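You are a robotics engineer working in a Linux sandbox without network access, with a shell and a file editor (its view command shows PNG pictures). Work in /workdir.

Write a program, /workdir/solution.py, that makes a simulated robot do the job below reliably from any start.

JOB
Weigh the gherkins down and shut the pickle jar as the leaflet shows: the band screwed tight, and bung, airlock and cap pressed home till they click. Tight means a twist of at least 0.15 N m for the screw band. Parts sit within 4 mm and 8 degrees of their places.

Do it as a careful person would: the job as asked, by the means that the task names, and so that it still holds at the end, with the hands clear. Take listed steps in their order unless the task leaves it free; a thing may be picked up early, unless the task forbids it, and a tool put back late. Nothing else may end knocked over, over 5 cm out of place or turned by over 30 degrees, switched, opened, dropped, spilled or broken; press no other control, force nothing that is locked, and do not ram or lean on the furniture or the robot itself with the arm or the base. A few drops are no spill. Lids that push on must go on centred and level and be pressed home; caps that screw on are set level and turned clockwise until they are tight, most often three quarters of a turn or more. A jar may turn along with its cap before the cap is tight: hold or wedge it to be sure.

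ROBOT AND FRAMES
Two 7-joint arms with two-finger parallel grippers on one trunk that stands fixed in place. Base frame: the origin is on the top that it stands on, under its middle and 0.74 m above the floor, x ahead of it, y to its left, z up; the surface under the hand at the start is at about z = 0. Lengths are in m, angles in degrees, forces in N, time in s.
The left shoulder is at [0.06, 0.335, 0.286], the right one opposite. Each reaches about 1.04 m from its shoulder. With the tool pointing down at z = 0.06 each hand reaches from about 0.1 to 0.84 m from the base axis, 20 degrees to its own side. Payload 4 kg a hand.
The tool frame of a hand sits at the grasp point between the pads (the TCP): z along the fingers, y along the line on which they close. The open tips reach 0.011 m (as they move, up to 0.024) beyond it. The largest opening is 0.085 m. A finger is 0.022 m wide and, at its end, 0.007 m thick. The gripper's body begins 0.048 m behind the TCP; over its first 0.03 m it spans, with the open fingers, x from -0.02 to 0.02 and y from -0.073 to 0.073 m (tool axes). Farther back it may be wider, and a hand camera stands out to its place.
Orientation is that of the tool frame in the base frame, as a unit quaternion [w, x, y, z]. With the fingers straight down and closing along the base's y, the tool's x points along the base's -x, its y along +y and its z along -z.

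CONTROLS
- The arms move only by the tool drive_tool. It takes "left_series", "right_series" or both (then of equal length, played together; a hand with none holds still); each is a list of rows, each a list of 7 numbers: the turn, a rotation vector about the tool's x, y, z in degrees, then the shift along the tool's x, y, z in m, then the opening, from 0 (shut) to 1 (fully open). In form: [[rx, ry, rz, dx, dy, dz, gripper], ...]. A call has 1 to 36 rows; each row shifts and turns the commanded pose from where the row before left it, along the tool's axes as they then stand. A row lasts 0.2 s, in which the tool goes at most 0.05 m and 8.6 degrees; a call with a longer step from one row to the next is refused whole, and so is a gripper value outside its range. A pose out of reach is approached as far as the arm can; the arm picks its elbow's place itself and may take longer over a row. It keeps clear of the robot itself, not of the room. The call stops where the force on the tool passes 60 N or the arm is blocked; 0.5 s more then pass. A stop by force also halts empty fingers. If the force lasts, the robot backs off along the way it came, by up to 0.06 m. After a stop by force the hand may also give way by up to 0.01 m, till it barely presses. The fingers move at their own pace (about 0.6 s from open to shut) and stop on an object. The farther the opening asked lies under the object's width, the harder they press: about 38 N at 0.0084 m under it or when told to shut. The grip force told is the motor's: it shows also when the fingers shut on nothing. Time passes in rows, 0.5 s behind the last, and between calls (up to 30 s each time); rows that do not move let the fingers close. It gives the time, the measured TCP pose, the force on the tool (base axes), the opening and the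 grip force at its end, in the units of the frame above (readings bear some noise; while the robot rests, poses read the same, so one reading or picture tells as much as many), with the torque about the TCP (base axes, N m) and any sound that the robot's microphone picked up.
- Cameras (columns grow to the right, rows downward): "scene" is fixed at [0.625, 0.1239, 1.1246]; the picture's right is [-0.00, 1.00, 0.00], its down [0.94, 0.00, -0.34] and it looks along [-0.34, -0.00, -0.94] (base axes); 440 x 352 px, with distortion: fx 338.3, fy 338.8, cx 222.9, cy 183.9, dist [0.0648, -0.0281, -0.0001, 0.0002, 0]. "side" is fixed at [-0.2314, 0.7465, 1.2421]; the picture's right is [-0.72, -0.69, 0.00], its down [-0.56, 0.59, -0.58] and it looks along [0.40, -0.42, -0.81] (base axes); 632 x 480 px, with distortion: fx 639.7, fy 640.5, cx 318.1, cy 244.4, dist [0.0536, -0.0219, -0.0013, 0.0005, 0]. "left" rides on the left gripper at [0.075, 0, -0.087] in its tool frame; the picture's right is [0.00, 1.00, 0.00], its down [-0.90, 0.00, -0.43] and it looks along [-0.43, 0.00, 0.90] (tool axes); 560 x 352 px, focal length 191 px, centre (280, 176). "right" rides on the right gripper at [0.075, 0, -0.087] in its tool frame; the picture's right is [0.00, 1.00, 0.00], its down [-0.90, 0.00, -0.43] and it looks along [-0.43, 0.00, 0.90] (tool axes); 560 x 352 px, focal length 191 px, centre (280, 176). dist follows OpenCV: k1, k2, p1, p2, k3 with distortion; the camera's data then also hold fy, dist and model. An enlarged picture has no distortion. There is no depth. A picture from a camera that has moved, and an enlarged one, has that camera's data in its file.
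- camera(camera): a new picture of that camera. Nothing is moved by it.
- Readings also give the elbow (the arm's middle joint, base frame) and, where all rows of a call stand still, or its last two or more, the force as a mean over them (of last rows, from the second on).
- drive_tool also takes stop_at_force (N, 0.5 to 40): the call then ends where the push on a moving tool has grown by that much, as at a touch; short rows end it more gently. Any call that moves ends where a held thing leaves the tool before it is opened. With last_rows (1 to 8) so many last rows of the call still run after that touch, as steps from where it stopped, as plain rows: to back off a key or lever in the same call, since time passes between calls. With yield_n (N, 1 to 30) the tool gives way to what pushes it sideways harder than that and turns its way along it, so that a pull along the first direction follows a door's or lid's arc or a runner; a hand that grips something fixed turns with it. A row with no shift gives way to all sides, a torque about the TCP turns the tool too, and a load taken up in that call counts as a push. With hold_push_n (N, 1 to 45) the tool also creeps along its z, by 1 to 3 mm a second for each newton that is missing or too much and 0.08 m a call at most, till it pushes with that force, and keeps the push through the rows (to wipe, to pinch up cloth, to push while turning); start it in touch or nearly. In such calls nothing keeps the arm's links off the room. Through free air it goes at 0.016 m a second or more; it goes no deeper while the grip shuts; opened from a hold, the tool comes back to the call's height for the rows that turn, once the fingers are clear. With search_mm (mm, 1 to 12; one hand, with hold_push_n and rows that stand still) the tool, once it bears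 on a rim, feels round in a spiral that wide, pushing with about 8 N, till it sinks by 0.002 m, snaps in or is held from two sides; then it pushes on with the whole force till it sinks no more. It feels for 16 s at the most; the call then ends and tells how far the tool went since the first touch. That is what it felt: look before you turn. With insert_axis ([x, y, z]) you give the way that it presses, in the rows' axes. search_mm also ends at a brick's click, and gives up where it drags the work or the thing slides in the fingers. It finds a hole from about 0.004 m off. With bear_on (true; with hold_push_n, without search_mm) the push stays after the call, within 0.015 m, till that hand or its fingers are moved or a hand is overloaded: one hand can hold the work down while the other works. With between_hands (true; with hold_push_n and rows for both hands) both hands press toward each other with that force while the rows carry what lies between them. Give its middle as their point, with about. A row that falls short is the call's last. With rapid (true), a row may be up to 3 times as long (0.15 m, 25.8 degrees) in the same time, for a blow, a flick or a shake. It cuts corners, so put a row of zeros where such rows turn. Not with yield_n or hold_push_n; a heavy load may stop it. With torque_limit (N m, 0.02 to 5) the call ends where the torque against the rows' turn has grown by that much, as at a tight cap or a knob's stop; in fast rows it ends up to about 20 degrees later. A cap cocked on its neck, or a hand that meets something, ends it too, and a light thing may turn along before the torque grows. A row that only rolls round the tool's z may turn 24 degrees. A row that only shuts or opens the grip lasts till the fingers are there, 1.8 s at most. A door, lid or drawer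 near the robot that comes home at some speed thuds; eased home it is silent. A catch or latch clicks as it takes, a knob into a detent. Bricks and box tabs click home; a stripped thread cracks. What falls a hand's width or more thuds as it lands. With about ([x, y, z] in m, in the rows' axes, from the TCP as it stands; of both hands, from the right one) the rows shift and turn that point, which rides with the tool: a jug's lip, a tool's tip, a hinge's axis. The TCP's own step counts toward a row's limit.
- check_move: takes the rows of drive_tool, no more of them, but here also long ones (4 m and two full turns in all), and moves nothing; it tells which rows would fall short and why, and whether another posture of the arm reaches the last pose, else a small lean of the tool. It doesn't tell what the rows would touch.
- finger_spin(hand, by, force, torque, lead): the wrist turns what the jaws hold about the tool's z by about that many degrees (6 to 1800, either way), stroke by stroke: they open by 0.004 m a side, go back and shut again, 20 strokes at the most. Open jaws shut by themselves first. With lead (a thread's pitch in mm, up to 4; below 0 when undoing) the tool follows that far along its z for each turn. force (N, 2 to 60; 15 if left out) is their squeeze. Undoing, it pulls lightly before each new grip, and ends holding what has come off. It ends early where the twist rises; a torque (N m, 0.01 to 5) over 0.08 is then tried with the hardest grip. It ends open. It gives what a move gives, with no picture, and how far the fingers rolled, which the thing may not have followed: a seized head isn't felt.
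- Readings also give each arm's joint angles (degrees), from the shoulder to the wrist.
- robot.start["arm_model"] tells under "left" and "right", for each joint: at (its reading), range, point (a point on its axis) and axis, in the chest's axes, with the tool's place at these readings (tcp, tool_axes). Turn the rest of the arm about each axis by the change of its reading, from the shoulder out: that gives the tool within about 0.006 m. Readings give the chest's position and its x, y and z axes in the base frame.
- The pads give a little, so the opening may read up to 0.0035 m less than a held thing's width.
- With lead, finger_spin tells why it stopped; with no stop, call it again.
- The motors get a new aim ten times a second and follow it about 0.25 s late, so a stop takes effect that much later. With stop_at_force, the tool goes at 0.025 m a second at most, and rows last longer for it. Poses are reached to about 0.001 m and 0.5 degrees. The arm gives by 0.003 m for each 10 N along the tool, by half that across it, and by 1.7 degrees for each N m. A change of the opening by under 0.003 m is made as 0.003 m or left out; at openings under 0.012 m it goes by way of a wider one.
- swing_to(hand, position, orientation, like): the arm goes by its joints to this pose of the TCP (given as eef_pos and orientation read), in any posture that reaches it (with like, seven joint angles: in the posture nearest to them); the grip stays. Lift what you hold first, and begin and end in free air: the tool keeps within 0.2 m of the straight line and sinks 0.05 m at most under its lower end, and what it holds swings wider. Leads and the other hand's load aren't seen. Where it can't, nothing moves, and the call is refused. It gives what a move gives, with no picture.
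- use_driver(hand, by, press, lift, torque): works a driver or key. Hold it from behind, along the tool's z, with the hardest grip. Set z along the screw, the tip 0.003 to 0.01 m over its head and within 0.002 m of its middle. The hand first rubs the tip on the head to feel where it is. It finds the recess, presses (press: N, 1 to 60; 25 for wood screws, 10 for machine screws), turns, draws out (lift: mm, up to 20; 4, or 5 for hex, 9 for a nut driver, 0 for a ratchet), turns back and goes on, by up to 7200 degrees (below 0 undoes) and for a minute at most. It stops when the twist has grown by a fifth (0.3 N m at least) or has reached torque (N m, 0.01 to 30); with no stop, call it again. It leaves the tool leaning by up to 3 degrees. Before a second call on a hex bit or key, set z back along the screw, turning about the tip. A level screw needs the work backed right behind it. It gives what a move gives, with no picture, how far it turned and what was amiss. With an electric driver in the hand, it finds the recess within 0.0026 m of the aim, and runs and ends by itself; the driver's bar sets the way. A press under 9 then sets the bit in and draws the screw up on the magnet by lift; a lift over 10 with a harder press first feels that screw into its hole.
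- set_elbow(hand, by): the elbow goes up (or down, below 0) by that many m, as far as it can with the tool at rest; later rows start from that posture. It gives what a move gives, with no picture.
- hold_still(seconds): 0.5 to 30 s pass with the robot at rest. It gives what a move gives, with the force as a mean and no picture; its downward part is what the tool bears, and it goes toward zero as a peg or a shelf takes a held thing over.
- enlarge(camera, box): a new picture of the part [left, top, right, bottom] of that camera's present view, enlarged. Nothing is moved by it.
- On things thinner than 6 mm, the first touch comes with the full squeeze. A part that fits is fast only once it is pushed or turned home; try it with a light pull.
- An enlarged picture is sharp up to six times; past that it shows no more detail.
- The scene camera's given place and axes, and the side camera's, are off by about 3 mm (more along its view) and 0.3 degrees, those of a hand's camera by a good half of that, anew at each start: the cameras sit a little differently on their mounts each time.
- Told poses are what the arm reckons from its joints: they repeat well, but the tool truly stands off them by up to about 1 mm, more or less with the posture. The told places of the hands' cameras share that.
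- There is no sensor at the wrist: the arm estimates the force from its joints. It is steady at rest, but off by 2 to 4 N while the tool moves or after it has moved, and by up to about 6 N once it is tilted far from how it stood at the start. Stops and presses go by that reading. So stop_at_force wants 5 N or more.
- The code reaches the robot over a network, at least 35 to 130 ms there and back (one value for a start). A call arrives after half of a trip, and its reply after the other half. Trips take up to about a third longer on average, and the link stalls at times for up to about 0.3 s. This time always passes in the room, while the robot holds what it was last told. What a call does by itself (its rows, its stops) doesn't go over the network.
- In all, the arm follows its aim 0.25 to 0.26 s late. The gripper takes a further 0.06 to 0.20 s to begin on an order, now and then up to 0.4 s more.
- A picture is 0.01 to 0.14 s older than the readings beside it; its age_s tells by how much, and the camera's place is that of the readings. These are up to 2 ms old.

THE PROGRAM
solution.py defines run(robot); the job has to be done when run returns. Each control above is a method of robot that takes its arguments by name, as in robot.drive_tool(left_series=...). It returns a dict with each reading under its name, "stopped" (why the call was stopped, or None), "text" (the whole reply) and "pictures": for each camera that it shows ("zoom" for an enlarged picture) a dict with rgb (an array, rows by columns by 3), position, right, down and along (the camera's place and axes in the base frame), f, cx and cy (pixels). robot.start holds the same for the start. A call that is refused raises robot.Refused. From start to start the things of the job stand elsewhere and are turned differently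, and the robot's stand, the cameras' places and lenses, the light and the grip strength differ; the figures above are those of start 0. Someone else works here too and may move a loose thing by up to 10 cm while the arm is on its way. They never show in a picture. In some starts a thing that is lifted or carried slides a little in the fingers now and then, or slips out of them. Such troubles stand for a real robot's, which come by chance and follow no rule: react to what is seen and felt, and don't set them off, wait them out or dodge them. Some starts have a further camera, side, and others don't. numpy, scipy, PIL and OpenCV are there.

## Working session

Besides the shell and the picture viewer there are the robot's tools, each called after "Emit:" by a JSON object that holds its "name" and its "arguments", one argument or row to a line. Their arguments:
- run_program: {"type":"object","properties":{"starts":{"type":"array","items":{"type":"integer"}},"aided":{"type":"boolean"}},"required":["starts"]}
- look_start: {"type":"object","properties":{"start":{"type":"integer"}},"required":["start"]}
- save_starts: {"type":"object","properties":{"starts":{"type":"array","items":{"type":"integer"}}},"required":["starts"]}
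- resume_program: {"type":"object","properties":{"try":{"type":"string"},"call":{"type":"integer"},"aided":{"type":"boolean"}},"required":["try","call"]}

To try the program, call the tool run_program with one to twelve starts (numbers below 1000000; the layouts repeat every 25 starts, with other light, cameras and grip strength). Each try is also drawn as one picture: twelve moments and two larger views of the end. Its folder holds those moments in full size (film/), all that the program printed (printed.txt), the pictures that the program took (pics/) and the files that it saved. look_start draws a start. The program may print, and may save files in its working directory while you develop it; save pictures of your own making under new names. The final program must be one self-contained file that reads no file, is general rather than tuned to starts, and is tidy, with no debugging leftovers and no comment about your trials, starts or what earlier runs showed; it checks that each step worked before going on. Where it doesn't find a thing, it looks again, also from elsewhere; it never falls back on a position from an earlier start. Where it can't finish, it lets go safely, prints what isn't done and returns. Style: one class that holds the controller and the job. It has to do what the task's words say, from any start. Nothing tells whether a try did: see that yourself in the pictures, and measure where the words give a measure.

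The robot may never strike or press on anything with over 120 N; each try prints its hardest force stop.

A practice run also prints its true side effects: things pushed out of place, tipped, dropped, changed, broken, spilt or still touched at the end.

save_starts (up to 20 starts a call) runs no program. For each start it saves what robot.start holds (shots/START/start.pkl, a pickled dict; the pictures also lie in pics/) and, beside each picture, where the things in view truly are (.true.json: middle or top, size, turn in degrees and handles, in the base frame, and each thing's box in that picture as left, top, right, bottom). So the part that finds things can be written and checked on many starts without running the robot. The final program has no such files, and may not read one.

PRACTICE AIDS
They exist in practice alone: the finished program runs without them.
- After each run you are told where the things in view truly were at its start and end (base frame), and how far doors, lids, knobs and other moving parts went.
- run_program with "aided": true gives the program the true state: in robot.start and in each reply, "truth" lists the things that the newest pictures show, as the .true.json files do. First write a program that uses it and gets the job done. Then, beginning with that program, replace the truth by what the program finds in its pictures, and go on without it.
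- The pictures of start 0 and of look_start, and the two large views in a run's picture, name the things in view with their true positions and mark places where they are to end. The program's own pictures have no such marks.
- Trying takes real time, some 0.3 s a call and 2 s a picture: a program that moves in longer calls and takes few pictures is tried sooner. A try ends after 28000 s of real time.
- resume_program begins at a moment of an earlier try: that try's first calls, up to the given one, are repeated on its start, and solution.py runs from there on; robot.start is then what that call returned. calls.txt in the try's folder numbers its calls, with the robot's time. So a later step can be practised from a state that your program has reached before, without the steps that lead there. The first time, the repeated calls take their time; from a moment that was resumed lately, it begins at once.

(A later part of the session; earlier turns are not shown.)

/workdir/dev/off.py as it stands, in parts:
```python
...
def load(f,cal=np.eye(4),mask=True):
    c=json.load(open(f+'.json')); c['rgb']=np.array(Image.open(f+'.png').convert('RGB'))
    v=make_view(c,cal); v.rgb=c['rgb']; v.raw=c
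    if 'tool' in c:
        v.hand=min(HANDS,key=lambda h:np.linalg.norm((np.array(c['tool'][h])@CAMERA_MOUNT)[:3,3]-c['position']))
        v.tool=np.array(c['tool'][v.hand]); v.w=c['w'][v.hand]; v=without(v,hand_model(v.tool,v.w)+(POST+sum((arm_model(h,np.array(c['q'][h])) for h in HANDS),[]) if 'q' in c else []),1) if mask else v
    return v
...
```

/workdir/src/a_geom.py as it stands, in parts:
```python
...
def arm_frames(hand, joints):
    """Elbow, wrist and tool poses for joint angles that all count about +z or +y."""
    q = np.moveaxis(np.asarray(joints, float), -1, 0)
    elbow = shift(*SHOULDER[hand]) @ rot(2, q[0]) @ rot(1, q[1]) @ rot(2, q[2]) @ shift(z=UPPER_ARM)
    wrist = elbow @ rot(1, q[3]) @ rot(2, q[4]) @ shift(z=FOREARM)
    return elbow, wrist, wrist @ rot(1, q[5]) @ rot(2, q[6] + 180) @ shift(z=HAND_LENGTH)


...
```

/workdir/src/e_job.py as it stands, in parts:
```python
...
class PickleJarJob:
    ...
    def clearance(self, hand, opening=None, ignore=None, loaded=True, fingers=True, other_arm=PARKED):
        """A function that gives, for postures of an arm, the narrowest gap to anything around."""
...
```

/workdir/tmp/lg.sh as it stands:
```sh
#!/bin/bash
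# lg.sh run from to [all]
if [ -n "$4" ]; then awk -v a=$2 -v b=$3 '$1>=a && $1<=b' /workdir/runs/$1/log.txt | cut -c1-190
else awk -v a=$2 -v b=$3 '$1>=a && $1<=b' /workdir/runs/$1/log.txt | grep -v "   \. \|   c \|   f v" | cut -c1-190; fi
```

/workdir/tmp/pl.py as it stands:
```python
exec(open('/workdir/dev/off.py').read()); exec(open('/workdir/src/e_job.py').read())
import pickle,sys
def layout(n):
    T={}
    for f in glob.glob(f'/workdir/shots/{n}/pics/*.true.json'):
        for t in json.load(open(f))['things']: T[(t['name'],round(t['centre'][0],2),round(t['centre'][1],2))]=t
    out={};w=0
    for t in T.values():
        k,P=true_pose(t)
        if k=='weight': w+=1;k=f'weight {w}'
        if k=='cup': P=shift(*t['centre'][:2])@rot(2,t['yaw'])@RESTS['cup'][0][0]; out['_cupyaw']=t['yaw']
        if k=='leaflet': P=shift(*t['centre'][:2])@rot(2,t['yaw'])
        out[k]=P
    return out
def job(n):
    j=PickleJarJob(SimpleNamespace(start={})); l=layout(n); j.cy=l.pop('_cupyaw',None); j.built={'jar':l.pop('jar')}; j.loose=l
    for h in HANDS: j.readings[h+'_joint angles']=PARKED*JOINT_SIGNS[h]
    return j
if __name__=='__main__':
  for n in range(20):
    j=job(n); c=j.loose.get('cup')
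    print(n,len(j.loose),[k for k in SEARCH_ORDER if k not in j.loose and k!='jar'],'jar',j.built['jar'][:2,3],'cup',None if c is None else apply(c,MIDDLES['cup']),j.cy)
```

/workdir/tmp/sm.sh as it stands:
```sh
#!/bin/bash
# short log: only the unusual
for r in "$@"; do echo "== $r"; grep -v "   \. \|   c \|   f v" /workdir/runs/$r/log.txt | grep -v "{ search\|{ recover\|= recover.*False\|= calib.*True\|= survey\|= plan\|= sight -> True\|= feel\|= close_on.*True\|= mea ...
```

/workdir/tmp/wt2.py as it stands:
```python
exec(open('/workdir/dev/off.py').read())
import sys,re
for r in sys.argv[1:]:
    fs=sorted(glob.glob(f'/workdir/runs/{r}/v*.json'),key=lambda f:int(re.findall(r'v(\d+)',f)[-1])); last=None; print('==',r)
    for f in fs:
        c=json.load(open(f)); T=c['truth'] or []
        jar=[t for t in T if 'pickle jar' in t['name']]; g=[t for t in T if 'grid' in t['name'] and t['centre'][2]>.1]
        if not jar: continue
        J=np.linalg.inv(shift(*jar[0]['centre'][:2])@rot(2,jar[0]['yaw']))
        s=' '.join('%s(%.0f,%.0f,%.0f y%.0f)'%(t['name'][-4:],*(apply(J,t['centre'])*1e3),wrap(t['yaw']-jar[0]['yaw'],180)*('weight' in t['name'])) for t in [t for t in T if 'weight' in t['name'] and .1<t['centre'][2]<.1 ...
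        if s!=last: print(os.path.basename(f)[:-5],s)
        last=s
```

Emit:
{"name": "run_program", "arguments": {
  "starts": [42,43,44,25,30,33,34,39,41,60,54,52],
  "aided": true
}}

```text
start 42: the program ran to its end; ended at 809 s after 541 calls; force stops 0; side effects: none; picture: runs/044_start42/film.png
truly, at the start (base frame, m): pressing grid middle [0.215, 0.253, 0.018], turned -18.0 degrees; marble weight middle [0.458, 0.485, 0.016], turned -6.0 degrees; marble weight middle [0.543, 0.297, 0.016], turned 154.0 degrees; rubber seal middle [0.264, -0.307, 0.002], turned 17.0 degrees; jar lid middle [0.493, -0.166, 0.013], turned -70.0 degrees; airlock float middle [0.471, 0.009, 0.022], turned 46.0 degrees; screw band middle [0.503, -0.373, 0.023], turned 178.0 degrees; rubber bung middle [0.211, 0.384, 0.011], turned -67.0 degrees; airlock cup middle [0.527, 0.171, 0.018], turned -10.0 degrees; airlock cap middle [0.348, 0.264, 0.012], turned -32.0 degrees; airlock holder middle [0.43, 0.17, 0.01], turned -90.0 degrees; pickle jar middle [0.34, 0.0, 0.088], turned -90.0 degrees; seal holder middle [0.285, -0.17, 0.006], turned -45.0 degrees; leaflet middle [0.715, -0.016, 0.133], turned -91.0 degrees
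truly, at the end (base frame, m): pressing grid middle [0.341, 0.001, 0.144], turned -49.0 degrees; marble weight middle [0.341, -0.029, 0.146], turned -89.0 degrees; marble weight middle [0.34, 0.028, 0.146], turned 90.0 degrees; rubber seal middle [0.34, 0.001, 0.174], turned 34.0 degrees; jar lid middle [0.34, 0.0, 0.18], turned -40.0 degrees; airlock float middle [0.341, -0.001, 0.235], turned 33.0 degrees; screw band middle [0.34, 0.001, 0.181], turned 170.0 degrees; rubber bung middle [0.34, 0.0, 0.191], turned -41.0 degrees; airlock cup middle [0.34, 0.0, 0.217], turned 57.0 degrees; airlock cap middle [0.34, 0.0, 0.251], turned -36.0 degrees
The gherkins are weighed down and the jar is shut.

start 43: the program ran to its end; ended at 849 s after 533 calls; force stops 0; side effects: none; picture: runs/044_start43/film.png
truly, at the start (base frame, m): pressing grid middle [0.172, 0.111, 0.018], turned 130.0 degrees; marble weight middle [0.55, 0.327, 0.016], turned -103.0 degrees; marble weight middle [0.226, 0.409, 0.016], turned -13.0 degrees; rubber seal middle [0.228, -0.285, 0.002], turned 64.0 degrees; jar lid middle [0.512, -0.085, 0.013], turned 113.0 degrees; airlock float middle [0.304, 0.188, 0.022], turned -164.0 degrees; screw band middle [0.468, -0.425, 0.023], turned 95.0 degrees; rubber bung middle [0.137, 0.261, 0.011], turned 178.0 degrees; airlock cup middle [0.408, 0.292, 0.018], turned -61.0 degrees; airlock cap middle [0.407, 0.473, 0.012], turned -21.0 degrees; pickle jar middle [0.34, 0.0, 0.088], turned -90.0 degrees; airlock holder middle [0.43, 0.17, 0.01], turned -90.0 degrees; seal holder middle [0.285, -0.17, 0.006], turned -45.0 degrees
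truly, at the end (base frame, m): pressing grid middle [0.34, 0.0, 0.144], turned 102.0 degrees; marble weight middle [0.34, 0.027, 0.146], turned 90.0 degrees; marble weight middle [0.34, -0.029, 0.146], turned -90.0 degrees; rubber seal middle [0.341, 0.0, 0.174], turned 65.0 degrees; jar lid middle [0.341, 0.001, 0.18], turned 129.0 degrees; airlock float middle [0.34, 0.002, 0.235], turned -179.0 degrees; screw band middle [0.34, 0.001, 0.181], turned -144.0 degrees; rubber bung middle [0.341, 0.001, 0.191], turned -142.0 degrees; airlock cup middle [0.341, 0.001, 0.217], turned -136.0 degrees; airlock cap middle [0.341, 0.001, 0.251], turned -81.0 degrees
The gherkins are weighed down and the jar is shut.

start 44: the program ran to its end; ended at 788 s after 521 calls; force stops 0; side effects: none; picture: runs/044_start44/film.png
truly, at the start (base frame, m): pressing grid middle [0.283, 0.308, 0.018], turned -175.0 degrees; marble weight middle [0.432, 0.147, 0.016], turned 94.0 degrees; marble weight middle [0.309, 0.425, 0.016], turned 79.0 degrees; rubber seal middle [0.22, -0.204, 0.002], turned -96.0 degrees; jar lid middle [0.417, -0.067, 0.013], turned -91.0 degrees; airlock float middle [0.478, 0.096, 0.022], turned -144.0 degrees; screw band middle [0.454, -0.296, 0.023], turned 29.0 degrees; rubber bung middle [0.272, 0.224, 0.011], turned -7.0 degrees; airlock cup middle [0.193, 0.459, 0.018], turned 112.0 degrees; airlock cap middle [0.222, 0.556, 0.012], turned 23.0 degrees; pickle jar middle [0.29, 0.1, 0.088], turned -90.0 degrees; leaflet middle [0.635, 0.04, 0.133], turned -95.0 degrees; seal holder middle [0.235, -0.07, 0.006], turned -45.0 degrees; airlock holder middle [0.38, 0.27, 0.01], turned -90.0 degrees
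truly, at the end (base frame, m): pressing grid middle [0.37, 0.051, 0.144], turned 28.0 degrees; marble weight middle [0.344, 0.055, 0.146], turned 170.0 degrees; marble weight middle [0.395, 0.042, 0.146], turned -16.0 degrees; rubber seal middle [0.371, 0.048, 0.174], turned -67.0 degrees; jar lid middle [0.372, 0.049, 0.18], turned -151.0 degrees; airlock float middle [0.372, 0.048, 0.235], turned 172.0 degrees; screw band middle [0.371, 0.049, 0.181], turned -24.0 degrees; rubber bung middle [0.372, 0.049, 0.192], turned -145.0 degrees; airlock cup middle [0.372, 0.049, 0.217], turned 44.0 degrees; airlock cap middle [0.373, 0.049, 0.251], turned 87.0 degrees
The gherkins are weighed down and the jar is shut.

start 25: the program ran to its end; ended at 962 s after 627 calls; force stops 0; side effects: none; picture: runs/044_start25/film.png
truly, at the start (base frame, m): pressing grid middle [0.203, 0.29, 0.018], turned 108.0 degrees; marble weight middle [0.522, 0.323, 0.016], turned -157.0 degrees; marble weight middle [0.287, 0.504, 0.016], turned 6.0 degrees; rubber seal middle [0.162, -0.144, 0.002], turned 178.0 degrees; jar lid middle [0.479, -0.124, 0.013], turned 178.0 degrees; airlock float middle [0.194, 0.18, 0.022], turned 2.0 degrees; screw band middle [0.359, -0.322, 0.023], turned -98.0 degrees; rubber bung middle [0.485, 0.158, 0.011], turned -22.0 degrees; airlock cup middle [0.392, 0.485, 0.018], turned -101.0 degrees; airlock cap middle [0.184, 0.085, 0.012], turned -88.0 degrees; pickle jar middle [0.34, 0.1, 0.088], turned -90.0 degrees; seal holder middle [0.285, -0.07, 0.006], turned -45.0 degrees; airlock holder middle [0.43, 0.27, 0.01], turned -90.0 degrees; leaflet middle [0.68, -0.001, 0.133], turned -94.0 degrees
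truly, at the end (base frame, m): pressing grid middle [0.34, 0.108, 0.144], turned 54.0 degrees; marble weight middle [0.344, 0.136, 0.146], turned 80.0 degrees; marble weight middle [0.336, 0.081, 0.146], turned -100.0 degrees; jar lid middle [0.338, 0.107, 0.18], turned -162.0 degrees; airlock float middle [0.339, 0.107, 0.235], turned -16.0 degrees; screw band middle [0.338, 0.108, 0.181], turned 42.0 degrees; rubber bung middle [0.338, 0.107, 0.191], turned -66.0 degrees; airlock cup middle [0.338, 0.107, 0.217], turned -153.0 degrees; airlock cap middle [0.338, 0.107, 0.252], turned -58.0 degrees
The gherkins are weighed down and the jar is shut.

start 30: the program ran to its end; ended at 755 s after 501 calls; force stops 0; side effects: none; picture: runs/044_start30/film.png
truly, at the start (base frame, m): pressing grid middle [0.224, 0.13, 0.018], turned 48.0 degrees; marble weight middle [0.494, 0.386, 0.016], turned -6.0 degrees; marble weight middle [0.338, 0.403, 0.016], turned -173.0 degrees; rubber seal middle [0.239, -0.406, 0.002], turned -155.0 degrees; jar lid middle [0.405, -0.195, 0.013], turned -90.0 degrees; airlock float middle [0.187, -0.078, 0.022], turned -69.0 degrees; screw band middle [0.443, -0.365, 0.023], turned -95.0 degrees; rubber bung middle [0.144, 0.314, 0.011], turned -76.0 degrees; airlock cup middle [0.496, 0.263, 0.018], turned -53.0 degrees; airlock cap middle [0.301, 0.303, 0.012], turned -51.0 degrees; pickle jar middle [0.29, -0.05, 0.088], turned -90.0 degrees; airlock holder middle [0.38, 0.12, 0.01], turned -90.0 degrees; leaflet middle [0.614, -0.024, 0.133], turned -95.0 degrees; seal holder middle [0.235, -0.22, 0.006], turned -45.0 degrees
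truly, at the end (base frame, m): pressing grid middle [0.292, -0.048, 0.144], turned 16.0 degrees; marble weight middle [0.291, -0.074, 0.146], turned -92.0 degrees; marble weight middle [0.292, -0.018, 0.146], turned 88.0 degrees; rubber seal middle [0.292, -0.047, 0.174], turned -117.0 degrees; jar lid middle [0.291, -0.049, 0.18], turned -63.0 degrees; airlock float middle [0.292, -0.047, 0.235], turned -5.0 degrees; screw band middle [0.291, -0.048, 0.181], turned -147.0 degrees; rubber bung middle [0.291, -0.049, 0.192], turned -65.0 degrees; airlock cup middle [0.291, -0.049, 0.217], turned -139.0 degrees; airlock cap middle [0.292, -0.048, 0.251], turned -97.0 degrees
The gherkins are weighed down and the jar is shut.

start 33: the program ran to its end; ended at 923 s after 608 calls; force stops 0; side effects: none; picture: runs/044_start33/film.png
truly, at the start (base frame, m): pressing grid middle [0.32, 0.167, 0.018], turned 115.0 degrees; marble weight middle [0.4, 0.45, 0.016], turned -8.0 degrees; marble weight middle [0.339, 0.326, 0.016], turned -121.0 degrees; rubber seal middle [0.181, -0.189, 0.009], turned -18.0 degrees; jar lid middle [0.489, -0.088, 0.013], turned -175.0 degrees; airlock float middle [0.156, 0.083, 0.022], turned -39.0 degrees; screw band middle [0.428, -0.397, 0.023], turned 145.0 degrees; rubber bung middle [0.222, -0.02, 0.011], turned 136.0 degrees; airlock cup middle [0.216, 0.059, 0.018], turned 141.0 degrees; airlock cap middle [0.455, 0.297, 0.012], turned -96.0 degrees; pickle jar middle [0.34, 0.0, 0.088], turned -90.0 degrees; airlock holder middle [0.43, 0.17, 0.01], turned -90.0 degrees; seal holder middle [0.263, -0.182, 0.006], turned -53.0 degrees; leaflet middle [0.674, -0.033, 0.133], turned -88.0 degrees
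truly, at the end (base frame, m): pressing grid middle [0.342, -0.001, 0.144], turned 86.0 degrees; marble weight middle [0.341, -0.027, 0.146], turned -90.0 degrees; marble weight middle [0.342, 0.028, 0.146], turned 90.0 degrees; rubber seal middle [0.341, 0.0, 0.174], turned 11.0 degrees; jar lid middle [0.341, 0.0, 0.18], turned -160.0 degrees; airlock float middle [0.342, 0.0, 0.235], turned -69.0 degrees; screw band middle [0.341, 0.0, 0.181], turned 170.0 degrees; rubber bung middle [0.341, 0.0, 0.191], turned -165.0 degrees; airlock cup middle [0.341, 0.0, 0.217], turned 62.0 degrees; airlock cap middle [0.341, 0.0, 0.251], turned -141.0 degrees
The gherkins are weighed down and the jar is shut.

start 34: the program ran to its end; ended at 856 s after 561 calls; force stops 0; side effects: none; picture: runs/044_start34/film.png
truly, at the start (base frame, m): pressing grid middle [0.296, -0.185, 0.018], turned -120.0 degrees; marble weight middle [0.144, 0.087, 0.016], turned -8.0 degrees; marble weight middle [0.289, 0.206, 0.016], turned 110.0 degrees; rubber seal middle [0.729, -0.158, 0.002], turned 126.0 degrees; jar lid middle [0.661, 0.166, 0.013], turned 2.0 degrees; airlock float middle [0.063, 0.107, 0.022], turned 85.0 degrees; screw band middle [0.841, 0.243, 0.023], turned -72.0 degrees; rubber bung middle [0.426, 0.195, 0.011], turned -65.0 degrees; airlock cup middle [0.16, 0.309, 0.018], turned -93.0 degrees; airlock cap middle [0.081, -0.08, 0.012], turned -116.0 degrees; leaflet middle [0.494, 0.381, 0.133], turned 2.0 degrees; pickle jar middle [0.5, 0.04, 0.088], turned 0.0 degrees; airlock holder middle [0.33, 0.13, 0.01], turned 0.0 degrees; seal holder middle [0.67, -0.015, 0.006], turned 45.0 degrees
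truly, at the end (base frame, m): pressing grid middle [0.503, 0.041, 0.144], turned -106.0 degrees; marble weight middle [0.475, 0.041, 0.146], turned 179.0 degrees; marble weight middle [0.531, 0.04, 0.146], turned 0.0 degrees; rubber seal middle [0.501, 0.04, 0.174], turned -178.0 degrees; jar lid middle [0.502, 0.04, 0.18], turned -13.0 degrees; airlock float middle [0.503, 0.04, 0.235], turned 39.0 degrees; screw band middle [0.502, 0.041, 0.181], turned -130.0 degrees; rubber bung middle [0.502, 0.04, 0.191], turned -109.0 degrees; airlock cup middle [0.502, 0.04, 0.217], turned -75.0 degrees; airlock cap middle [0.502, 0.04, 0.251], turned -70.0 degrees
The gherkins are weighed down and the jar is shut.

start 39: the program ran to its end; ended at 886 s after 582 calls; force stops 0; side effects: none; picture: runs/044_start39/film.png
truly, at the start (base frame, m): pressing grid middle [0.152, 0.177, 0.018], turned 117.0 degrees; marble weight middle [0.622, 0.338, 0.016], turned 88.0 degrees; marble weight middle [0.498, 0.097, 0.016], turned -29.0 degrees; rubber seal middle [0.209, -0.19, 0.009], turned -105.0 degrees; jar lid middle [0.473, -0.136, 0.013], turned -91.0 degrees; airlock float middle [0.485, -0.037, 0.022], turned 68.0 degrees; screw band middle [0.596, -0.316, 0.023], turned 156.0 degrees; rubber bung middle [0.267, 0.253, 0.011], turned 47.0 degrees; airlock cup middle [0.178, 0.367, 0.018], turned -112.0 degrees; airlock cap middle [0.49, 0.43, 0.012], turned 165.0 degrees; airlock holder middle [0.43, 0.22, 0.01], turned -90.0 degrees; pickle jar middle [0.34, 0.05, 0.088], turned -90.0 degrees; seal holder middle [0.279, -0.132, 0.006], turned -40.0 degrees; leaflet middle [0.675, 0.04, 0.133], turned -92.0 degrees
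truly, at the end (base frame, m): pressing grid middle [0.34, 0.055, 0.144], turned 69.0 degrees; marble weight middle [0.342, 0.083, 0.146], turned 84.0 degrees; marble weight middle [0.337, 0.027, 0.146], turned -95.0 degrees; jar lid middle [0.339, 0.055, 0.18], turned -64.0 degrees; airlock float middle [0.339, 0.055, 0.235], turned 97.0 degrees; screw band middle [0.338, 0.054, 0.181], turned -135.0 degrees; rubber bung middle [0.339, 0.055, 0.192], turned 23.0 degrees; airlock cup middle [0.339, 0.054, 0.217], turned 32.0 degrees; airlock cap middle [0.339, 0.054, 0.251], turned 96.0 degrees
The gherkins are weighed down and the jar is shut.

start 41: the program ran to its end; ended at 750 s after 499 calls; force stops 0; side effects: none; picture: runs/044_start41/film.png
truly, at the start (base frame, m): pressing grid middle [0.133, 0.087, 0.018], turned 76.0 degrees; marble weight middle [0.475, 0.222, 0.016], turned 116.0 degrees; marble weight middle [0.454, 0.073, 0.016], turned -175.0 degrees; rubber seal middle [0.234, -0.311, 0.01], turned -66.0 degrees; jar lid middle [0.455, -0.266, 0.013], turned -107.0 degrees; airlock float middle [0.45, -0.01, 0.022], turned 5.0 degrees; screw band middle [0.412, -0.523, 0.023], turned -124.0 degrees; rubber bung middle [0.28, 0.336, 0.011], turned 30.0 degrees; airlock cup middle [0.277, 0.128, 0.018], turned -168.0 degrees; airlock cap middle [0.098, 0.222, 0.012], turned -131.0 degrees; pickle jar middle [0.29, -0.1, 0.088], turned -90.0 degrees; leaflet middle [0.664, -0.05, 0.133], turned -90.0 degrees; airlock holder middle [0.38, 0.07, 0.01], turned -90.0 degrees; seal holder middle [0.241, -0.276, 0.006], turned -11.0 degrees
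truly, at the end (base frame, m): pressing grid middle [0.292, -0.095, 0.144], turned 41.0 degrees; marble weight middle [0.293, -0.066, 0.146], turned 87.0 degrees; marble weight middle [0.289, -0.122, 0.146], turned -93.0 degrees; rubber seal middle [0.291, -0.095, 0.174], turned -88.0 degrees; jar lid middle [0.29, -0.095, 0.18], turned -77.0 degrees; airlock float middle [0.291, -0.094, 0.235], turned 12.0 degrees; screw band middle [0.291, -0.095, 0.181], turned -148.0 degrees; rubber bung middle [0.29, -0.095, 0.192], turned 19.0 degrees; airlock cup middle [0.29, -0.095, 0.217], turned 124.0 degrees; airlock cap middle [0.29, -0.095, 0.251], turned -27.0 degrees
The gherkins are weighed down and the jar is shut.

start 60: the program ran to its end; ended at 1004 s after 629 calls; force stops 0; side effects: none; picture: runs/044_start60/film.png
truly, at the start (base frame, m): pressing grid middle [0.065, 0.107, 0.018], turned -88.0 degrees; marble weight middle [0.448, 0.194, 0.016], turned 5.0 degrees; marble weight middle [0.419, 0.385, 0.016], turned 99.0 degrees; rubber seal middle [0.053, -0.183, 0.002], turned -173.0 degrees; jar lid middle [0.468, -0.178, 0.013], turned -92.0 degrees; airlock float middle [0.532, 0.205, 0.022], turned 47.0 degrees; screw band middle [0.456, -0.369, 0.023], turned -1.0 degrees; rubber bung middle [0.149, 0.324, 0.011], turned 69.0 degrees; airlock cup middle [0.447, -0.059, 0.018], turned -150.0 degrees; airlock cap middle [0.473, 0.033, 0.012], turned -152.0 degrees; pickle jar middle [0.29, -0.05, 0.088], turned -90.0 degrees; airlock holder middle [0.38, 0.12, 0.01], turned -90.0 degrees; leaflet middle [0.654, -0.149, 0.133], turned -87.0 degrees; seal holder middle [0.235, -0.22, 0.006], turned -45.0 degrees
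truly, at the end (base frame, m): pressing grid middle [0.29, -0.049, 0.144], turned -134.0 degrees; marble weight middle [0.288, -0.077, 0.146], turned -92.0 degrees; marble weight middle [0.29, -0.021, 0.146], turned 88.0 degrees; rubber seal middle [0.29, -0.049, 0.174], turned -174.0 degrees; jar lid middle [0.289, -0.049, 0.18], turned -64.0 degrees; airlock float middle [0.289, -0.049, 0.235], turned 1.0 degrees; screw band middle [0.289, -0.049, 0.181], turned 36.0 degrees; rubber bung middle [0.289, -0.049, 0.191], turned 22.0 degrees; airlock cup middle [0.289, -0.049, 0.217], turned -154.0 degrees; airlock cap middle [0.289, -0.049, 0.251], turned 178.0 degrees
The gherkins are weighed down and the jar is shut.

start 54: the program ran to its end; ended at 905 s after 551 calls; force stops 0; side effects: none; picture: runs/044_start54/film.png
truly, at the start (base frame, m): pressing grid middle [0.311, -0.166, 0.018], turned -132.0 degrees; marble weight middle [0.175, 0.267, 0.016], turned 136.0 degrees; marble weight middle [0.357, -0.035, 0.016], turned -24.0 degrees; rubber seal middle [0.684, -0.014, 0.014], turned 160.0 degrees; jar lid middle [0.66, 0.163, 0.013], turned 4.0 degrees; airlock float middle [0.281, -0.006, 0.022], turned 168.0 degrees; screw band middle [0.944, 0.049, 0.023], turned -66.0 degrees; rubber bung middle [0.36, 0.313, 0.011], turned 106.0 degrees; airlock cup middle [0.031, 0.109, 0.018], turned -155.0 degrees; airlock cap middle [0.172, 0.079, 0.012], turned 60.0 degrees; pickle jar middle [0.5, 0.04, 0.088], turned 0.0 degrees; airlock holder middle [0.33, 0.13, 0.01], turned 0.0 degrees; leaflet middle [0.612, 0.389, 0.133], turned 1.0 degrees
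truly, at the end (base frame, m): pressing grid middle [0.501, 0.043, 0.144], turned -122.0 degrees; marble weight middle [0.474, 0.043, 0.146], turned 180.0 degrees; marble weight middle [0.529, 0.043, 0.146], turned 0.0 degrees; rubber seal middle [0.499, 0.042, 0.174], turned -156.0 degrees; jar lid middle [0.499, 0.043, 0.18], turned -13.0 degrees; airlock float middle [0.499, 0.043, 0.235], turned -159.0 degrees; screw band middle [0.499, 0.042, 0.181], turned 36.0 degrees; rubber bung middle [0.499, 0.043, 0.191], turned 162.0 degrees; airlock cup middle [0.499, 0.043, 0.217], turned 149.0 degrees; airlock cap middle [0.499, 0.043, 0.251], turned 31.0 degrees
The gherkins are weighed down and the jar is shut.

start 52: the program ran to its end; ended at 792 s after 522 calls; force stops 0; side effects: none; picture: runs/044_start52/film.png
truly, at the start (base frame, m): pressing grid middle [0.227, 0.095, 0.018], turned 90.0 degrees; marble weight middle [0.302, 0.393, 0.016], turned -105.0 degrees; marble weight middle [0.362, 0.254, 0.016], turned 168.0 degrees; rubber seal middle [0.214, -0.279, 0.009], turned 77.0 degrees; jar lid middle [0.455, -0.195, 0.013], turned -90.0 degrees; airlock float middle [0.172, 0.271, 0.022], turned -111.0 degrees; screw band middle [0.582, -0.351, 0.023], turned -170.0 degrees; rubber bung middle [0.235, 0.212, 0.011], turned 69.0 degrees; airlock cup middle [0.475, 0.027, 0.018], turned 50.0 degrees; airlock cap middle [0.355, 0.149, 0.012], turned -34.0 degrees; airlock holder middle [0.43, 0.12, 0.01], turned -90.0 degrees; leaflet middle [0.658, 0.052, 0.133], turned -92.0 degrees; pickle jar middle [0.34, -0.05, 0.088], turned -90.0 degrees; seal holder middle [0.283, -0.237, 0.006], turned -69.0 degrees
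truly, at the end (base frame, m): pressing grid middle [0.343, -0.045, 0.144], turned 69.0 degrees; marble weight middle [0.339, -0.072, 0.146], turned -97.0 degrees; marble weight middle [0.346, -0.015, 0.146], turned 83.0 degrees; rubber seal middle [0.341, -0.044, 0.174], turned 55.0 degrees; jar lid middle [0.341, -0.044, 0.18], turned -68.0 degrees; airlock float middle [0.342, -0.044, 0.235], turned -110.0 degrees; screw band middle [0.342, -0.045, 0.181], turned -153.0 degrees; rubber bung middle [0.341, -0.044, 0.191], turned 23.0 degrees; airlock cup middle [0.341, -0.044, 0.217], turned 88.0 degrees; airlock cap middle [0.342, -0.044, 0.251], turned -74.0 degrees
The gherkins are weighed down and the jar is shut.
```

```bash
cd /workdir; tmp/sm.sh 044_start{42,43,44,25,30,33,34,39,41,60,54,52}; python tmp/kn.py 044_start{42,43,44,25,30,33,34,39,41,60,54,52}; python tmp/wt2.py 044_start44
```

```text
== 044_start42
44:grid 76:weight1 109:weight2 142:seal 
 153    SLIP drive_tool the seal slipped out of the hand ['(227.9,334.8,516.2 y-47 t160.0)', '(294.1,-354.7,55.8 y30 t160.1)']
 159    = search seal -> None (262.0,-310.0,0.0 y0 t0.0)
192:lid 227:band (120.1,False) (170.3,False) (80.13,True) 365:bung 
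 393      >> drive_tool ['the left tool went since the first touch: [0.0008, 0.0001, -0.0051]', 'stopped in row 8 (left hand): it sank and bears again, or is held from tw
407:cup 
 435      >> drive_tool ['the left tool went since the first touch: [-0.0009, 0.0009, 0.0002]', 'stopped in row 8 (left hand): it sank and bears again, or is held from tw
450:float 486:cap 
 498    = close_on left -> False 
 541  END ['grid', 'weight 1', 'weight 2', 'seal', 'lid', 'band', 'bung', 'cup', 'float', 'cap'] t 809.3 cpu 59.21423161
== 044_start43
44:grid 78:weight1 108:weight2 
 120   = pick weight 2 -> False 
 120   { put_aside
 128   = put_aside -> None 
162:seal 196:lid 229:band (119.7,False) (220.6,False) (30.17,True) 369:bung 423:cup 462:float 497:cap 
 533  END ['grid', 'weight 1', 'weight 2', 'seal', 'lid', 'band', 'bung', 'cup', 'float', 'cap'] t 848.5 cpu 59.770952161000004
== 044_start44
26:grid 59:weight1 94:weight2 129:seal 163:lid 198:band (119.4,False) (230.6,False) (21.27,True) 335:bung 390:cup 
 412    = sight -> False (288.4,104.7,0.0 y0 t0.0)T(371,49,88 f0 y179 t0)
 444      >> drive_tool ['stopped in row 2 (left hand): the held thing left the tool; the commanded pose is now the measured one']
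445:float 480:cap 
 508      >> drive_tool ['the left tool went since the first touch: [0.0021, 0.0005, -0.0002]']
 521  END ['grid', 'weight 1', 'weight 2', 'seal', 'lid', 'band', 'bung', 'cup', 'float', 'cap'] t 787.7 cpu 38.088042773
== 044_start25
62:grid 
 116    = search grid -> None (204.0,290.0,0.0 y0 t0.0)
151:weight1 213:weight2 247:seal 281:lid 312:band (119.5,False) (229.9,False) (30.63,True) 454:bung 507:cup 549:float 586:cap 
 627  END ['grid', 'weight 1', 'weight 2', 'seal', 'lid', 'band', 'bung', 'cup', 'float', 'cap'] t 962.3 cpu 89.131864915
== 044_start30
26:grid 58:weight1 92:weight2 125:seal 160:lid 193:band (119.5,False) (220.8,False) (35.09,True) 332:bung 387:cup 429:float 464:cap 
 501  END ['grid', 'weight 1', 'weight 2', 'seal', 'lid', 'band', 'bung', 'cup', 'float', 'cap'] t 755.1 cpu 35.774579306
== 044_start33
44:grid 78:weight1 111:weight2 141:seal 
 155    SLIP swing_to the seal slipped out of the hand ['(196.1,-149.3,137.0 y-150 t173.6)', '(227.3,-335.0,516.7 y-53 t160.1)']
 161    = search seal -> None (214.0,-246.0,0.0 y0 t0.0)
 173    = close_on left -> False 
 186    SLIP swing_to the seal slipped out of the hand ['(304.7,-96.9,289.7 y-96 t179.2)', '(227.8,-335.1,516.7 y-77 t160.0)']
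 192    = search seal -> None (408.0,-184.0,0.0 y0 t0.0)
225:lid 260:band (120.2,False) (170,False) (81.07,True) 399:bung 
 429      >> drive_tool ['the left tool went since the first touch: [0.0008, 0.0011, -0.0025]', 'stopped in row 8 (left hand): it sank and bears again, or is held from tw
 447      >> drive_tool ['the left tool went since the first touch: [0.0032, -0.0011, -0.004]', 'stopped in row 8 (left hand): it sank and bears again, or is held from tw
493:cup 532:float 568:cap 
 608  END ['grid', 'weight 1', 'weight 2', 'seal', 'lid', 'band', 'bung', 'cup', 'float', 'cap'] t 923.2 cpu 67.130011453
== 044_start34
44:grid 77:weight1 111:weight2 145:seal 
 155       >> drive_tool ['stopped in row 1 (right hand): the held thing left the tool; the commanded pose is now the measured one']
 156       >> drive_tool ['stopped in row 1 (right hand): the held thing left the tool; the commanded pose is now the measured one']
 158    = close_on right -> False 
189:lid 221:band (119.8,False) (229.6,False) (21.18,True) 362:bung 415:cup 
 425    = close_on left -> False 
 437   = pick cup -> False 
 437   { put_aside
 445   = put_aside -> None 
486:float 521:cap 
 561  END ['grid', 'weight 1', 'weight 2', 'seal', 'lid', 'band', 'bung', 'cup', 'float', 'cap'] t 856.2 cpu 50.012254717
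== 044_start39
44:grid 
  56    = close_on right -> False 
94:weight1 128:weight2 162:seal 
 176    SLIP swing_to the seal slipped out of the hand ['(231.0,-92.2,192.0 y-165 t174.3)', '(227.3,-334.4,517.4 y-7 t160.0)']
 182    = search seal -> None (250.0,-144.0,0.0 y0 t0.0)
220:lid 
 231    SLIP drive_tool the lid slipped out of the hand ['(227.9,335.1,516.5 y-19 t159.8)', '(474.4,-135.7,68.8 y30 t179.9)']
 237    = search lid -> None (470.0,-132.0,0.0 y0 t0.0)
271:band (119.8,False) (230.9,False) (25.33,True) 410:bung 
 435      >> drive_tool ['the left tool went since the first touch: [0.0024, -0.0022, -0.0053]', 'stopped in row 8 (left hand): it sank and bears again, or is held from t
448:cup 
 461   = pick cup -> False 
 461   { put_aside
 469   = put_aside -> None 
509:float 542:cap 
 582  END ['grid', 'weight 1', 'weight 2', 'seal', 'lid', 'band', 'bung', 'cup', 'float', 'cap'] t 886.0 cpu 69.805384945
== 044_start41
26:grid 59:weight1 93:weight2 124:seal 157:lid 192:band (119.7,False) (220.9,False) (31.49,True) 345:bung 
 373      >> drive_tool ['the left tool went since the first touch: [-0.0012, -0.0019, -0.005]', 'stopped in row 8 (left hand): it sank and bears again, or is held from t
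386:cup 422:float 458:cap 
 499  END ['grid', 'weight 1', 'weight 2', 'seal', 'lid', 'band', 'bung', 'cup', 'float', 'cap'] t 749.5 cpu 35.803234497
== 044_start60
62:grid 94:weight1 
 106    = close_on left -> False 
 110    = measure left weight 1 -> False (424.0,358.9,0.1 y99 t0.1)T(448,194,16 f0 y5 t0) T(328,373,16 f0 y101 t0)
 115    = search weight 1 -> None (331.3,346.2,0.0 y98 t0.0)
148:weight2 
 201    = search weight 2 -> None (422.3,196.3,0.0 y9 t0.0)
235:seal 266:lid 301:band (120.2,False) (221.3,False) (30.31,True) 441:bung 512:cup 
 553      >> drive_tool ['stopped in row 2 (left hand): the held thing left the tool; the commanded pose is now the measured one']
554:float 589:cap 
 629  END ['grid', 'weight 1', 'weight 2', 'seal', 'lid', 'band', 'bung', 'cup', 'float', 'cap'] t 1003.5 cpu 96.357874573
== 044_start54
44:grid 77:weight1 110:weight2 145:seal 177:lid 211:band 
 224   = pick band -> False 
 224   { put_aside
 232    REFUSED swing_to it found no way there; nothing moved
 241   = put_aside -> None 
(119.5,False) (230.3,False) (20.99,True) 378:bung 438:cup 
 475      >> drive_tool ['stopped in row 2 (right hand): the held thing left the tool; the commanded pose is now the measured one']
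476:float 511:cap 
 551  END ['grid', 'weight 1', 'weight 2', 'seal', 'lid', 'band', 'bung', 'cup', 'float', 'cap'] t 904.8 cpu 100.95182513799999
== 044_start52
44:grid 75:weight1 109:weight2 141:seal 174:lid 209:band (120.7,False) (219.7,False) (36.19,True) 347:bung 
 372      >> drive_tool ['the right tool went since the first touch: [0.0007, 0.0019, -0.0054]', 'stopped in row 8 (right hand): it sank and bears again, or is held from 
386:cup 428:float 
 442    SLIP swing_to the float slipped out of the hand ['(227.7,334.4,516.4 y60 t159.9)', '(271.6,132.2,231.6 y7 t178.8)']
 448    = search float -> None (268.0,138.0,0.0 y0 t0.0)
482:cap 
 522  END ['grid', 'weight 1', 'weight 2', 'seal', 'lid', 'band', 'bung', 'cup', 'float', 'cap'] t 792.2 cpu 59.970961827
044_start42
044_start43
044_start44
   jar@395-400(cup) d[82, -55, 0] y-89
044_start25
044_start30
044_start33
   cross@166-177(seal) d[1, -6, 0] y2
044_start34
044_start39
044_start41
044_start60
044_start54
044_start52
== 044_start44
v8 
v94 ight(-28,0,146 y1)
v129 ight(26,1,146 y1) ight(-28,0,146 y1)
v228 ight(26,1,146 y1) ight(-27,0,146 y1)
v316 ight(25,1,146 y0) ight(-28,0,146 y0)
v335 ight(26,1,146 y0) ight(-27,1,146 y0)
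v395 ight(25,-0,146 y1) ight(-28,-1,146 y1)
v400 ight(27,-6,146 y-9) ight(-24,7,146 y-15)
```

View /workdir/runs/044_start44/film.png

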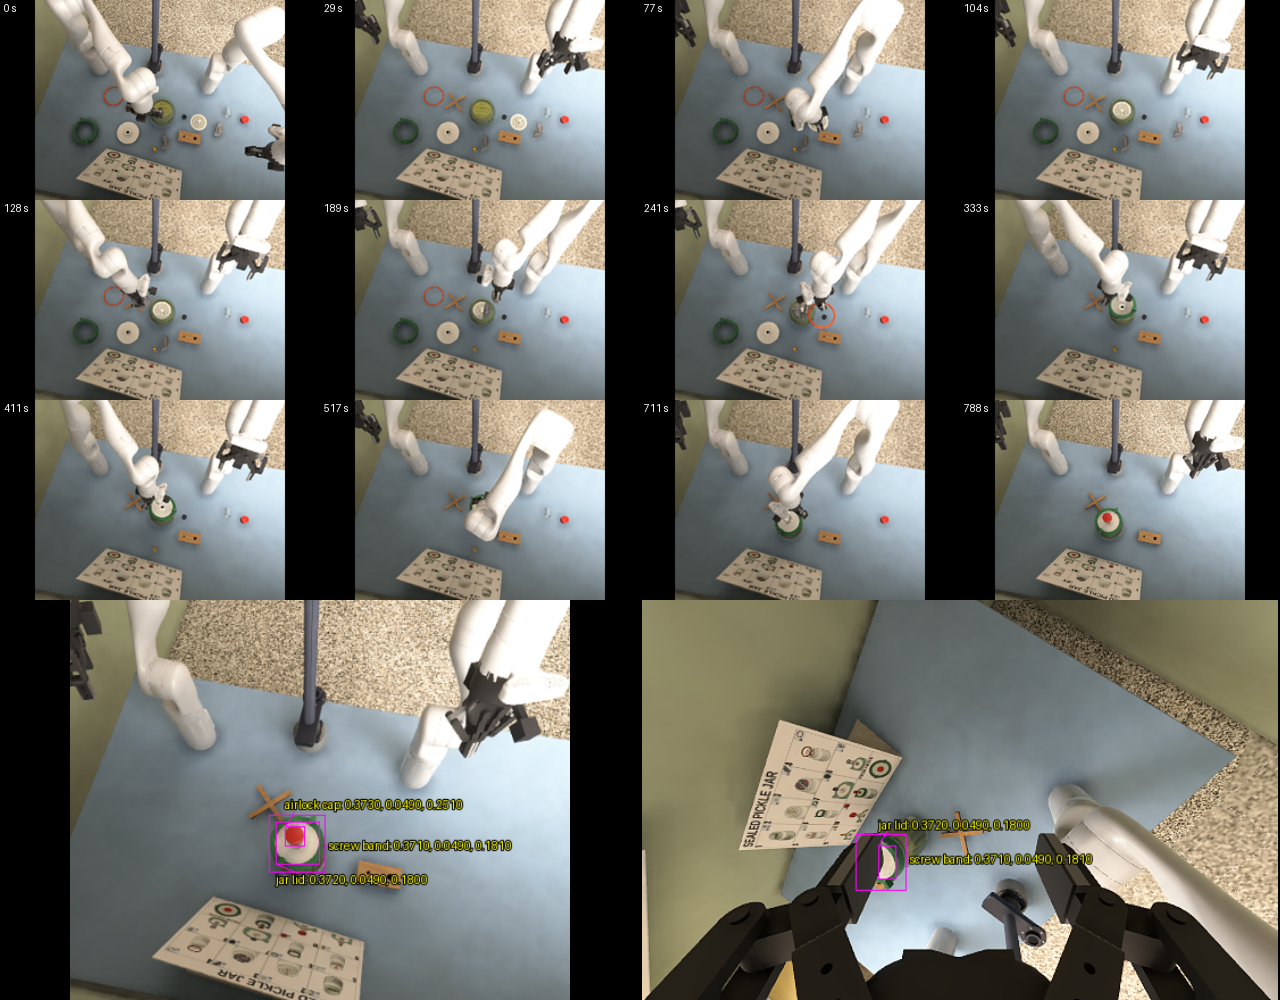

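```bash
cd /workdir; tmp/lg.sh 044_start44 386 420 a; sed -n 388,403p runs/044_start44/calls.txt | cut -c1-200; ls runs/044_start44/film
```

```text
 386        . drive l (289.1,105.4,226.5 y-30 t179.8) F [-0.9  0.1  2.2] w0.0/24 STOP Mz-0.02
 387        . drive l (288.9,105.6,226.5 y-30 t179.8) F [-1.   0.3  1.9] w0.0/19 STOP Mz0.01
 387    = feel left -> 0.004268 
 388       . drive l (288.9,105.6,226.3 y-30 t179.8) F [-3.4  3.  15.9] w0.0/18  Mz-0.03
 389       . drive l (289.3,105.3,227.2 y-30 t179.8) F [-1.1 -0.4  1.6] w0.0/24  Mz-0.04
 390       . drive l (288.9,105.8,251.5 y-30 t179.6) F [-0.3 -1.4  0.9] w0.0/23  Mz-0.08
 390   = press left bung -> True 
 390  = fit_part bung -> None 
 390  { fit_part cup
 390   { pick cup
 390    = plan cup -> (40.16,right,114) 
 391       . drive r (227.5,-335.1,517.0 y4 t160.2) F [ 1.6  0.  -0.8] w85.3/0  Mz-0.11
 392       . swing l (227.0,335.1,517.0 y15 t160.0) F [-0.1 -1.2 -0.2] w0.0/23  [  0 -30   1  90   0 100 -13]
 393       . swing r (185.9,404.5,104.0 y14 t155.8) F [ 2.6  0.1 -0.3] w85.3/0  [80 54 -1 64  6 38 60]
 395        f v395 [4.0, 4.0, 0.5, 0.3, 0.3, 7.0] su 0.28 [ 3.1 -3.6 -0.1 -0.   0.  -0.6]
 395        c cup [(0.45, [161.0, 456.0]), (0.07, [229.0, 421.0])]
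 395        f v395 [4.0, 4.0, 0.5, 0.3, 0.3, 7.0] su 0.77 [ 1.6  0.1 -0.1 -0.   0.1 -1.9]
 395        f v395 [4.0, 4.0, 0.5, 0.3, 0.3, 7.0] su 0.21 [ 1.3 -1.1 -0.  -0.  -0.  -3.7]
 395        f v395 [4.0, 4.0, 0.5, 0.3, 0.3, 7.0] su 0.31 [ 0.2 -6.7 -0.  -0.   0.  -1.3]
 395        f v395 [4.0, 4.0, 0.5, 0.3, 0.3, 7.0] su 0.36 [ 9.1  0.8 -0.1  0.   0.   2.4]
 395    = measure right cup -> True (162.0,456.9,15.2 y4 t84.3)T(193,459,18 f-10 y112 t84)
 395    = plan cup -> (11.91,left,20) 
 396       . drive l (227.5,334.9,516.7 y15 t160.1) F [ 0.  -1.2 -0.1] w85.3/0  Mz0.03
 397       . swing r (226.9,-334.9,516.6 y-61 t160.2) F [ 2.8  0.8 -1.5] w85.3/0  [ -1 -30  -1  90   0 100  58]
 398       . swing l (235.5,474.7,94.9 y177 t149.4) F [-2.2  0.  -1.5] w85.3/0  [  30   33    2  118    6   58 -152]
 400        f v400 [4.0, 4.0, 0.5, 0.3, 0.3, 7.0] su 0.72 [-0.3 -0.4 -0.  -0.   0.1 -0.4]
 400        c cup [(0.45, [160.0, 457.0]), (0.1, [205.0, 512.0])]
 400        f v400 [4.0, 4.0, 0.5, 0.3, 0.3, 7.0] su 0.73 [ 1.7  1.5 -0.  -0.   0.1  3.7]
 400        f v400 [4.0, 4.0, 0.5, 0.3, 0.3, 7.0] su 0.34 [ 0.5 -0.9 -0.   0.   0.   1.8]
 400        f v400 [4.0, 4.0, 0.5, 0.3, 0.3, 7.0] su 0.41 [ 5.9 -0.3 -0.2 -0.   0.  -3.4]
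 400        f v400 [4.0, 4.0, 0.5, 0.3, 0.3, 7.0] su 0.39 [ 7.8  1.6 -0.2 -0.   0.   0.5]
 400    = measure left cup -> True (161.7,456.7,15.1 y4 t84.3)T(193,459,18 f-10 y112 t84)
 400    = plan cup -> (11.25,left,20) 
 401       . drive l (235.6,474.8,94.7 y178 t149.4) F [-4.1  0.4 -1.1] w48.4/0  Mz0.09
 402       . swing l (235.6,474.2,94.7 y177 t149.3) F [-2.7  0.  -1.1] w48.4/0  [  30   33    2  118    6   58 -153]
 403        . drive l (213.9,466.6,56.4 y177 t149.4) F [-1.7  2.2  0.1] w48.4/0  Mz0.18
 404         . drive l (199.3,461.4,30.3 y177 t149.3) F [-2.5 -0.9 -0.6] w48.4/0  Mz0.08
 404     = feel left -> 0.0004129 
 405        . drive l (199.1,461.4,30.2 y177 t149.3) F [-2.6 -1.  -0.6] w33.5/28  Mz0.07
 405    = close_on left -> True 
 406       . drive l (199.5,461.3,60.9 y177 t149.5) F [-0.5 -0.2 -3.6] w33.5/28  Mz-0.15
 408        f v408 [1.0, 0.4, 0.4, 0.4, 0.6, 0.7] su 0.77 [-0.5 -0.1  0.3  0.  -0.1 -0. ]
 408        f v408 [5.0, 0.4, 5.0, 0.6, 8.0, 1.0] su 0.82 [-1.3 -0.   1.3  0.  -0.2 -0.1]
 408    = measure_hold -> None cup(162.2,456.8,44.7 y4 t84.1)T(193,459,49 f21 y110 t85)
 408   = pick cup -> True 
 408   { lower cup
 409       . swing l (282.8,171.3,329.6 y50 t125.2) F [-1.9  0.6 -2.5] w33.5/29  [  6  18   0 107 -35  99 -36]
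 410       . swing l (308.4,127.3,278.7 y50 t125.1) F [-1.5  1.1 -2.6] w33.5/29  [ -1  25   0 107 -39  90 -35]
 412        f v412 [3.0, 3.0, 0.5, 0.0, 0.0, 3.0] su 0.12 [ 0.6 -0.9 -0.   0.   0.  -0.2]
 412    = sight -> False (288.4,104.7,0.0 y0 t0.0)T(371,49,88 f0 y179 t0)
 416       . swing l (299.8,252.3,249.8 y50 t125.3) F [-4.1  2.8 -0.2] w33.5/29  [ 16  29   0 108 -27  93 -22]
 418        f v418 [3.0, 3.0, 0.5, 0.0, 0.0, 3.0] su 0.73 [ 2.4  3.6 -0.5  0.   0.   0.8]
 418        f v418 [1.2, 1.2, 0.0, 0.0, 0.0, 0.0] su 0.34 [-0.2 -0.5  0.   0.   0.   0. ]
 418    = sight -> True (371.0,50.0,0.0 y-88 t0.0)T(371,49,88 f0 y179 t0)
 419       . swing l (379.5,119.6,310.0 y50 t125.2) F [-0.6  2.1 -3.2] w33.5/29  [ -1  30  -1  90 -40  98 -43]
 420       . swing l (379.7,58.9,265.8 y50 t125.1) F [-2.2  2.2 -2.3] w33.5/29  [ -9  34   0  93 -44  89 -43]
388 570.1 s drive_tool
389 571.0 s drive_tool
390 572.2 s drive_tool
391 573.0 s drive_tool
392 575.6 s swing_to
393 580.6 s swing_to
394 581.7 s hold_still
395 581.7 s enlarge
396 583.8 s drive_tool
397 588.5 s swing_to
398 596.3 s swing_to
399 597.4 s hold_still
400 597.4 s enlarge
401 599.2 s drive_tool
402 600.0 s swing_to
403 602.4 s drive_tool
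00_0s.png
01_29s.png
02_77s.png
03_104s.png
04_128s.png
05_189s.png
06_241s.png
07_333s.png
08_411s.png
09_517s.png
10_711s.png
11_788s.png
```

```bash
cd /workdir; cat dev/exp.sh; cat > solution.py <<'EOF'
def run(robot):
    for k in range(1):
        r=robot.camera(camera='scene')
        print(r['t'],[(t['centre'],t['yaw']) for t in r['truth'] if 'jar' in t['name'] or 'band' in t['name']])
EOF
cat > tmp/ck.py <<'EOF'
exec(open('/workdir/tmp/pl.py').read().split("if __name__")[0])
j=job(0)
vars(j).update(pickle.load(open('/workdir/runs/044_start44/state390.pkl','rb')))
j.opening['right']=0.085
a=np.array([80,54,-1,64,6,38,60.]); b=np.array([-1,-30,-1,90,0,100,58.])
qs=np.linspace(a,b,15); print(j.clearance('right')(qs)*1e3); print(arm_frames('right',qs)[2][:,:3,3]*1e3)
a=np.array([0,-30,1,90,0,100,-13.]); b=np.array([30,33,2,118,6,58,-152.])
qs=np.linspace(a,b,15); print(j.clearance('left')(qs)*1e3); print(arm_frames('left',qs)[2][:,:3,3]*1e3)
EOF
python tmp/ck.py
```

```text
#!/bin/bash
# exp.sh statefile [experiment.py] : dev build that restores a saved job state; without experiment it goes on with the job
cd /workdir; dev/build.sh dev >/dev/null
python3 - "$1" >> solution.py <<'P'
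import sys,base64,re
print("STATE=%r"%base64.b64encode(open(sys.argv[1],'rb').read()))
print('''
import base64
def restore(robot):
    j=J(robot); vars(j).update(pickle.loads(base64.b64decode(STATE))); D.job=j
    for k in [k for k in j.readings if 0]: pass
    return j
def truth(j,*ks,cam='scene'):
    r=j.robot.camera(camera=cam); D.n+=1
    for t in r['truth']:
        if NAMES[t['name']] in ks: print('  T',NAMES[t['name']],t['centre'],t['yaw'],t['tilt'],t['foot_top_z'])
def run(robot):
    job=restore(robot)
    def work():
        for name in STEPS:
            if name in job.done: continue
            if name not in job.built: job.fit_part(name)
            if name=='band': job.tighten()
            job.done.append(name)
    job.work=work
    try: job.run()
    except Exception: traceback.print_exc(file=_log); print(traceback.format_exc()[-500:])
    L('END',job.done,'t',job.readings['t'],'cpu',time.process_time()-D.t0)
''')
P
[ -n "$2" ] && cat "$2" >> solution.py; python3 -c "import ast;ast.parse(open('solution.py').read())"
[ -2.32  21.64  25.35  67.4   99.   178.96 225.48 218.13 211.88 207.   190.42 182.36 183.14 183.6  160.92]
[[ 179.71  399.85  103.76]
 [ 247.53  365.62  157.79]
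 [ 308.19  320.68  209.39]
 [ 359.94  266.63  258.1 ]
 [ 401.34  205.33  303.52]
 [ 431.36  138.9   345.28]
 [ 449.4    69.56  383.02]
 [ 455.3    -0.39  416.48]
 [ 449.33  -68.7   445.41]
 [ 432.21 -133.25  469.62]
 [ 405.01 -192.1   488.96]
 [ 369.15 -243.59  503.36]
 [ 326.33 -286.4   512.77]
 [ 278.45 -319.55  517.2 ]
 [ 227.51 -342.47  516.72]]
[190.69 191.32 176.84 157.5  135.02 114.52  96.7   82.09  71.07  63.85  57.67  49.35  44.71  43.74  35.82]
[[227.61 339.55 516.72]
 [254.48 349.55 494.35]
 [277.88 361.37 469.16]
 [297.45 374.6  441.51]
 [312.92 388.81 411.8 ]
 [324.1  403.51 380.45]
 [330.89 418.24 347.89]
 [333.27 432.51 314.53]
 [331.31 445.84 280.83]
 [325.16 457.79 247.21]
 [315.04 467.93 214.1 ]
 [301.26 475.9  181.91]
 [284.17 481.35 151.03]
 [264.2  484.02 121.83]
 [241.82 483.71  94.64]]
```

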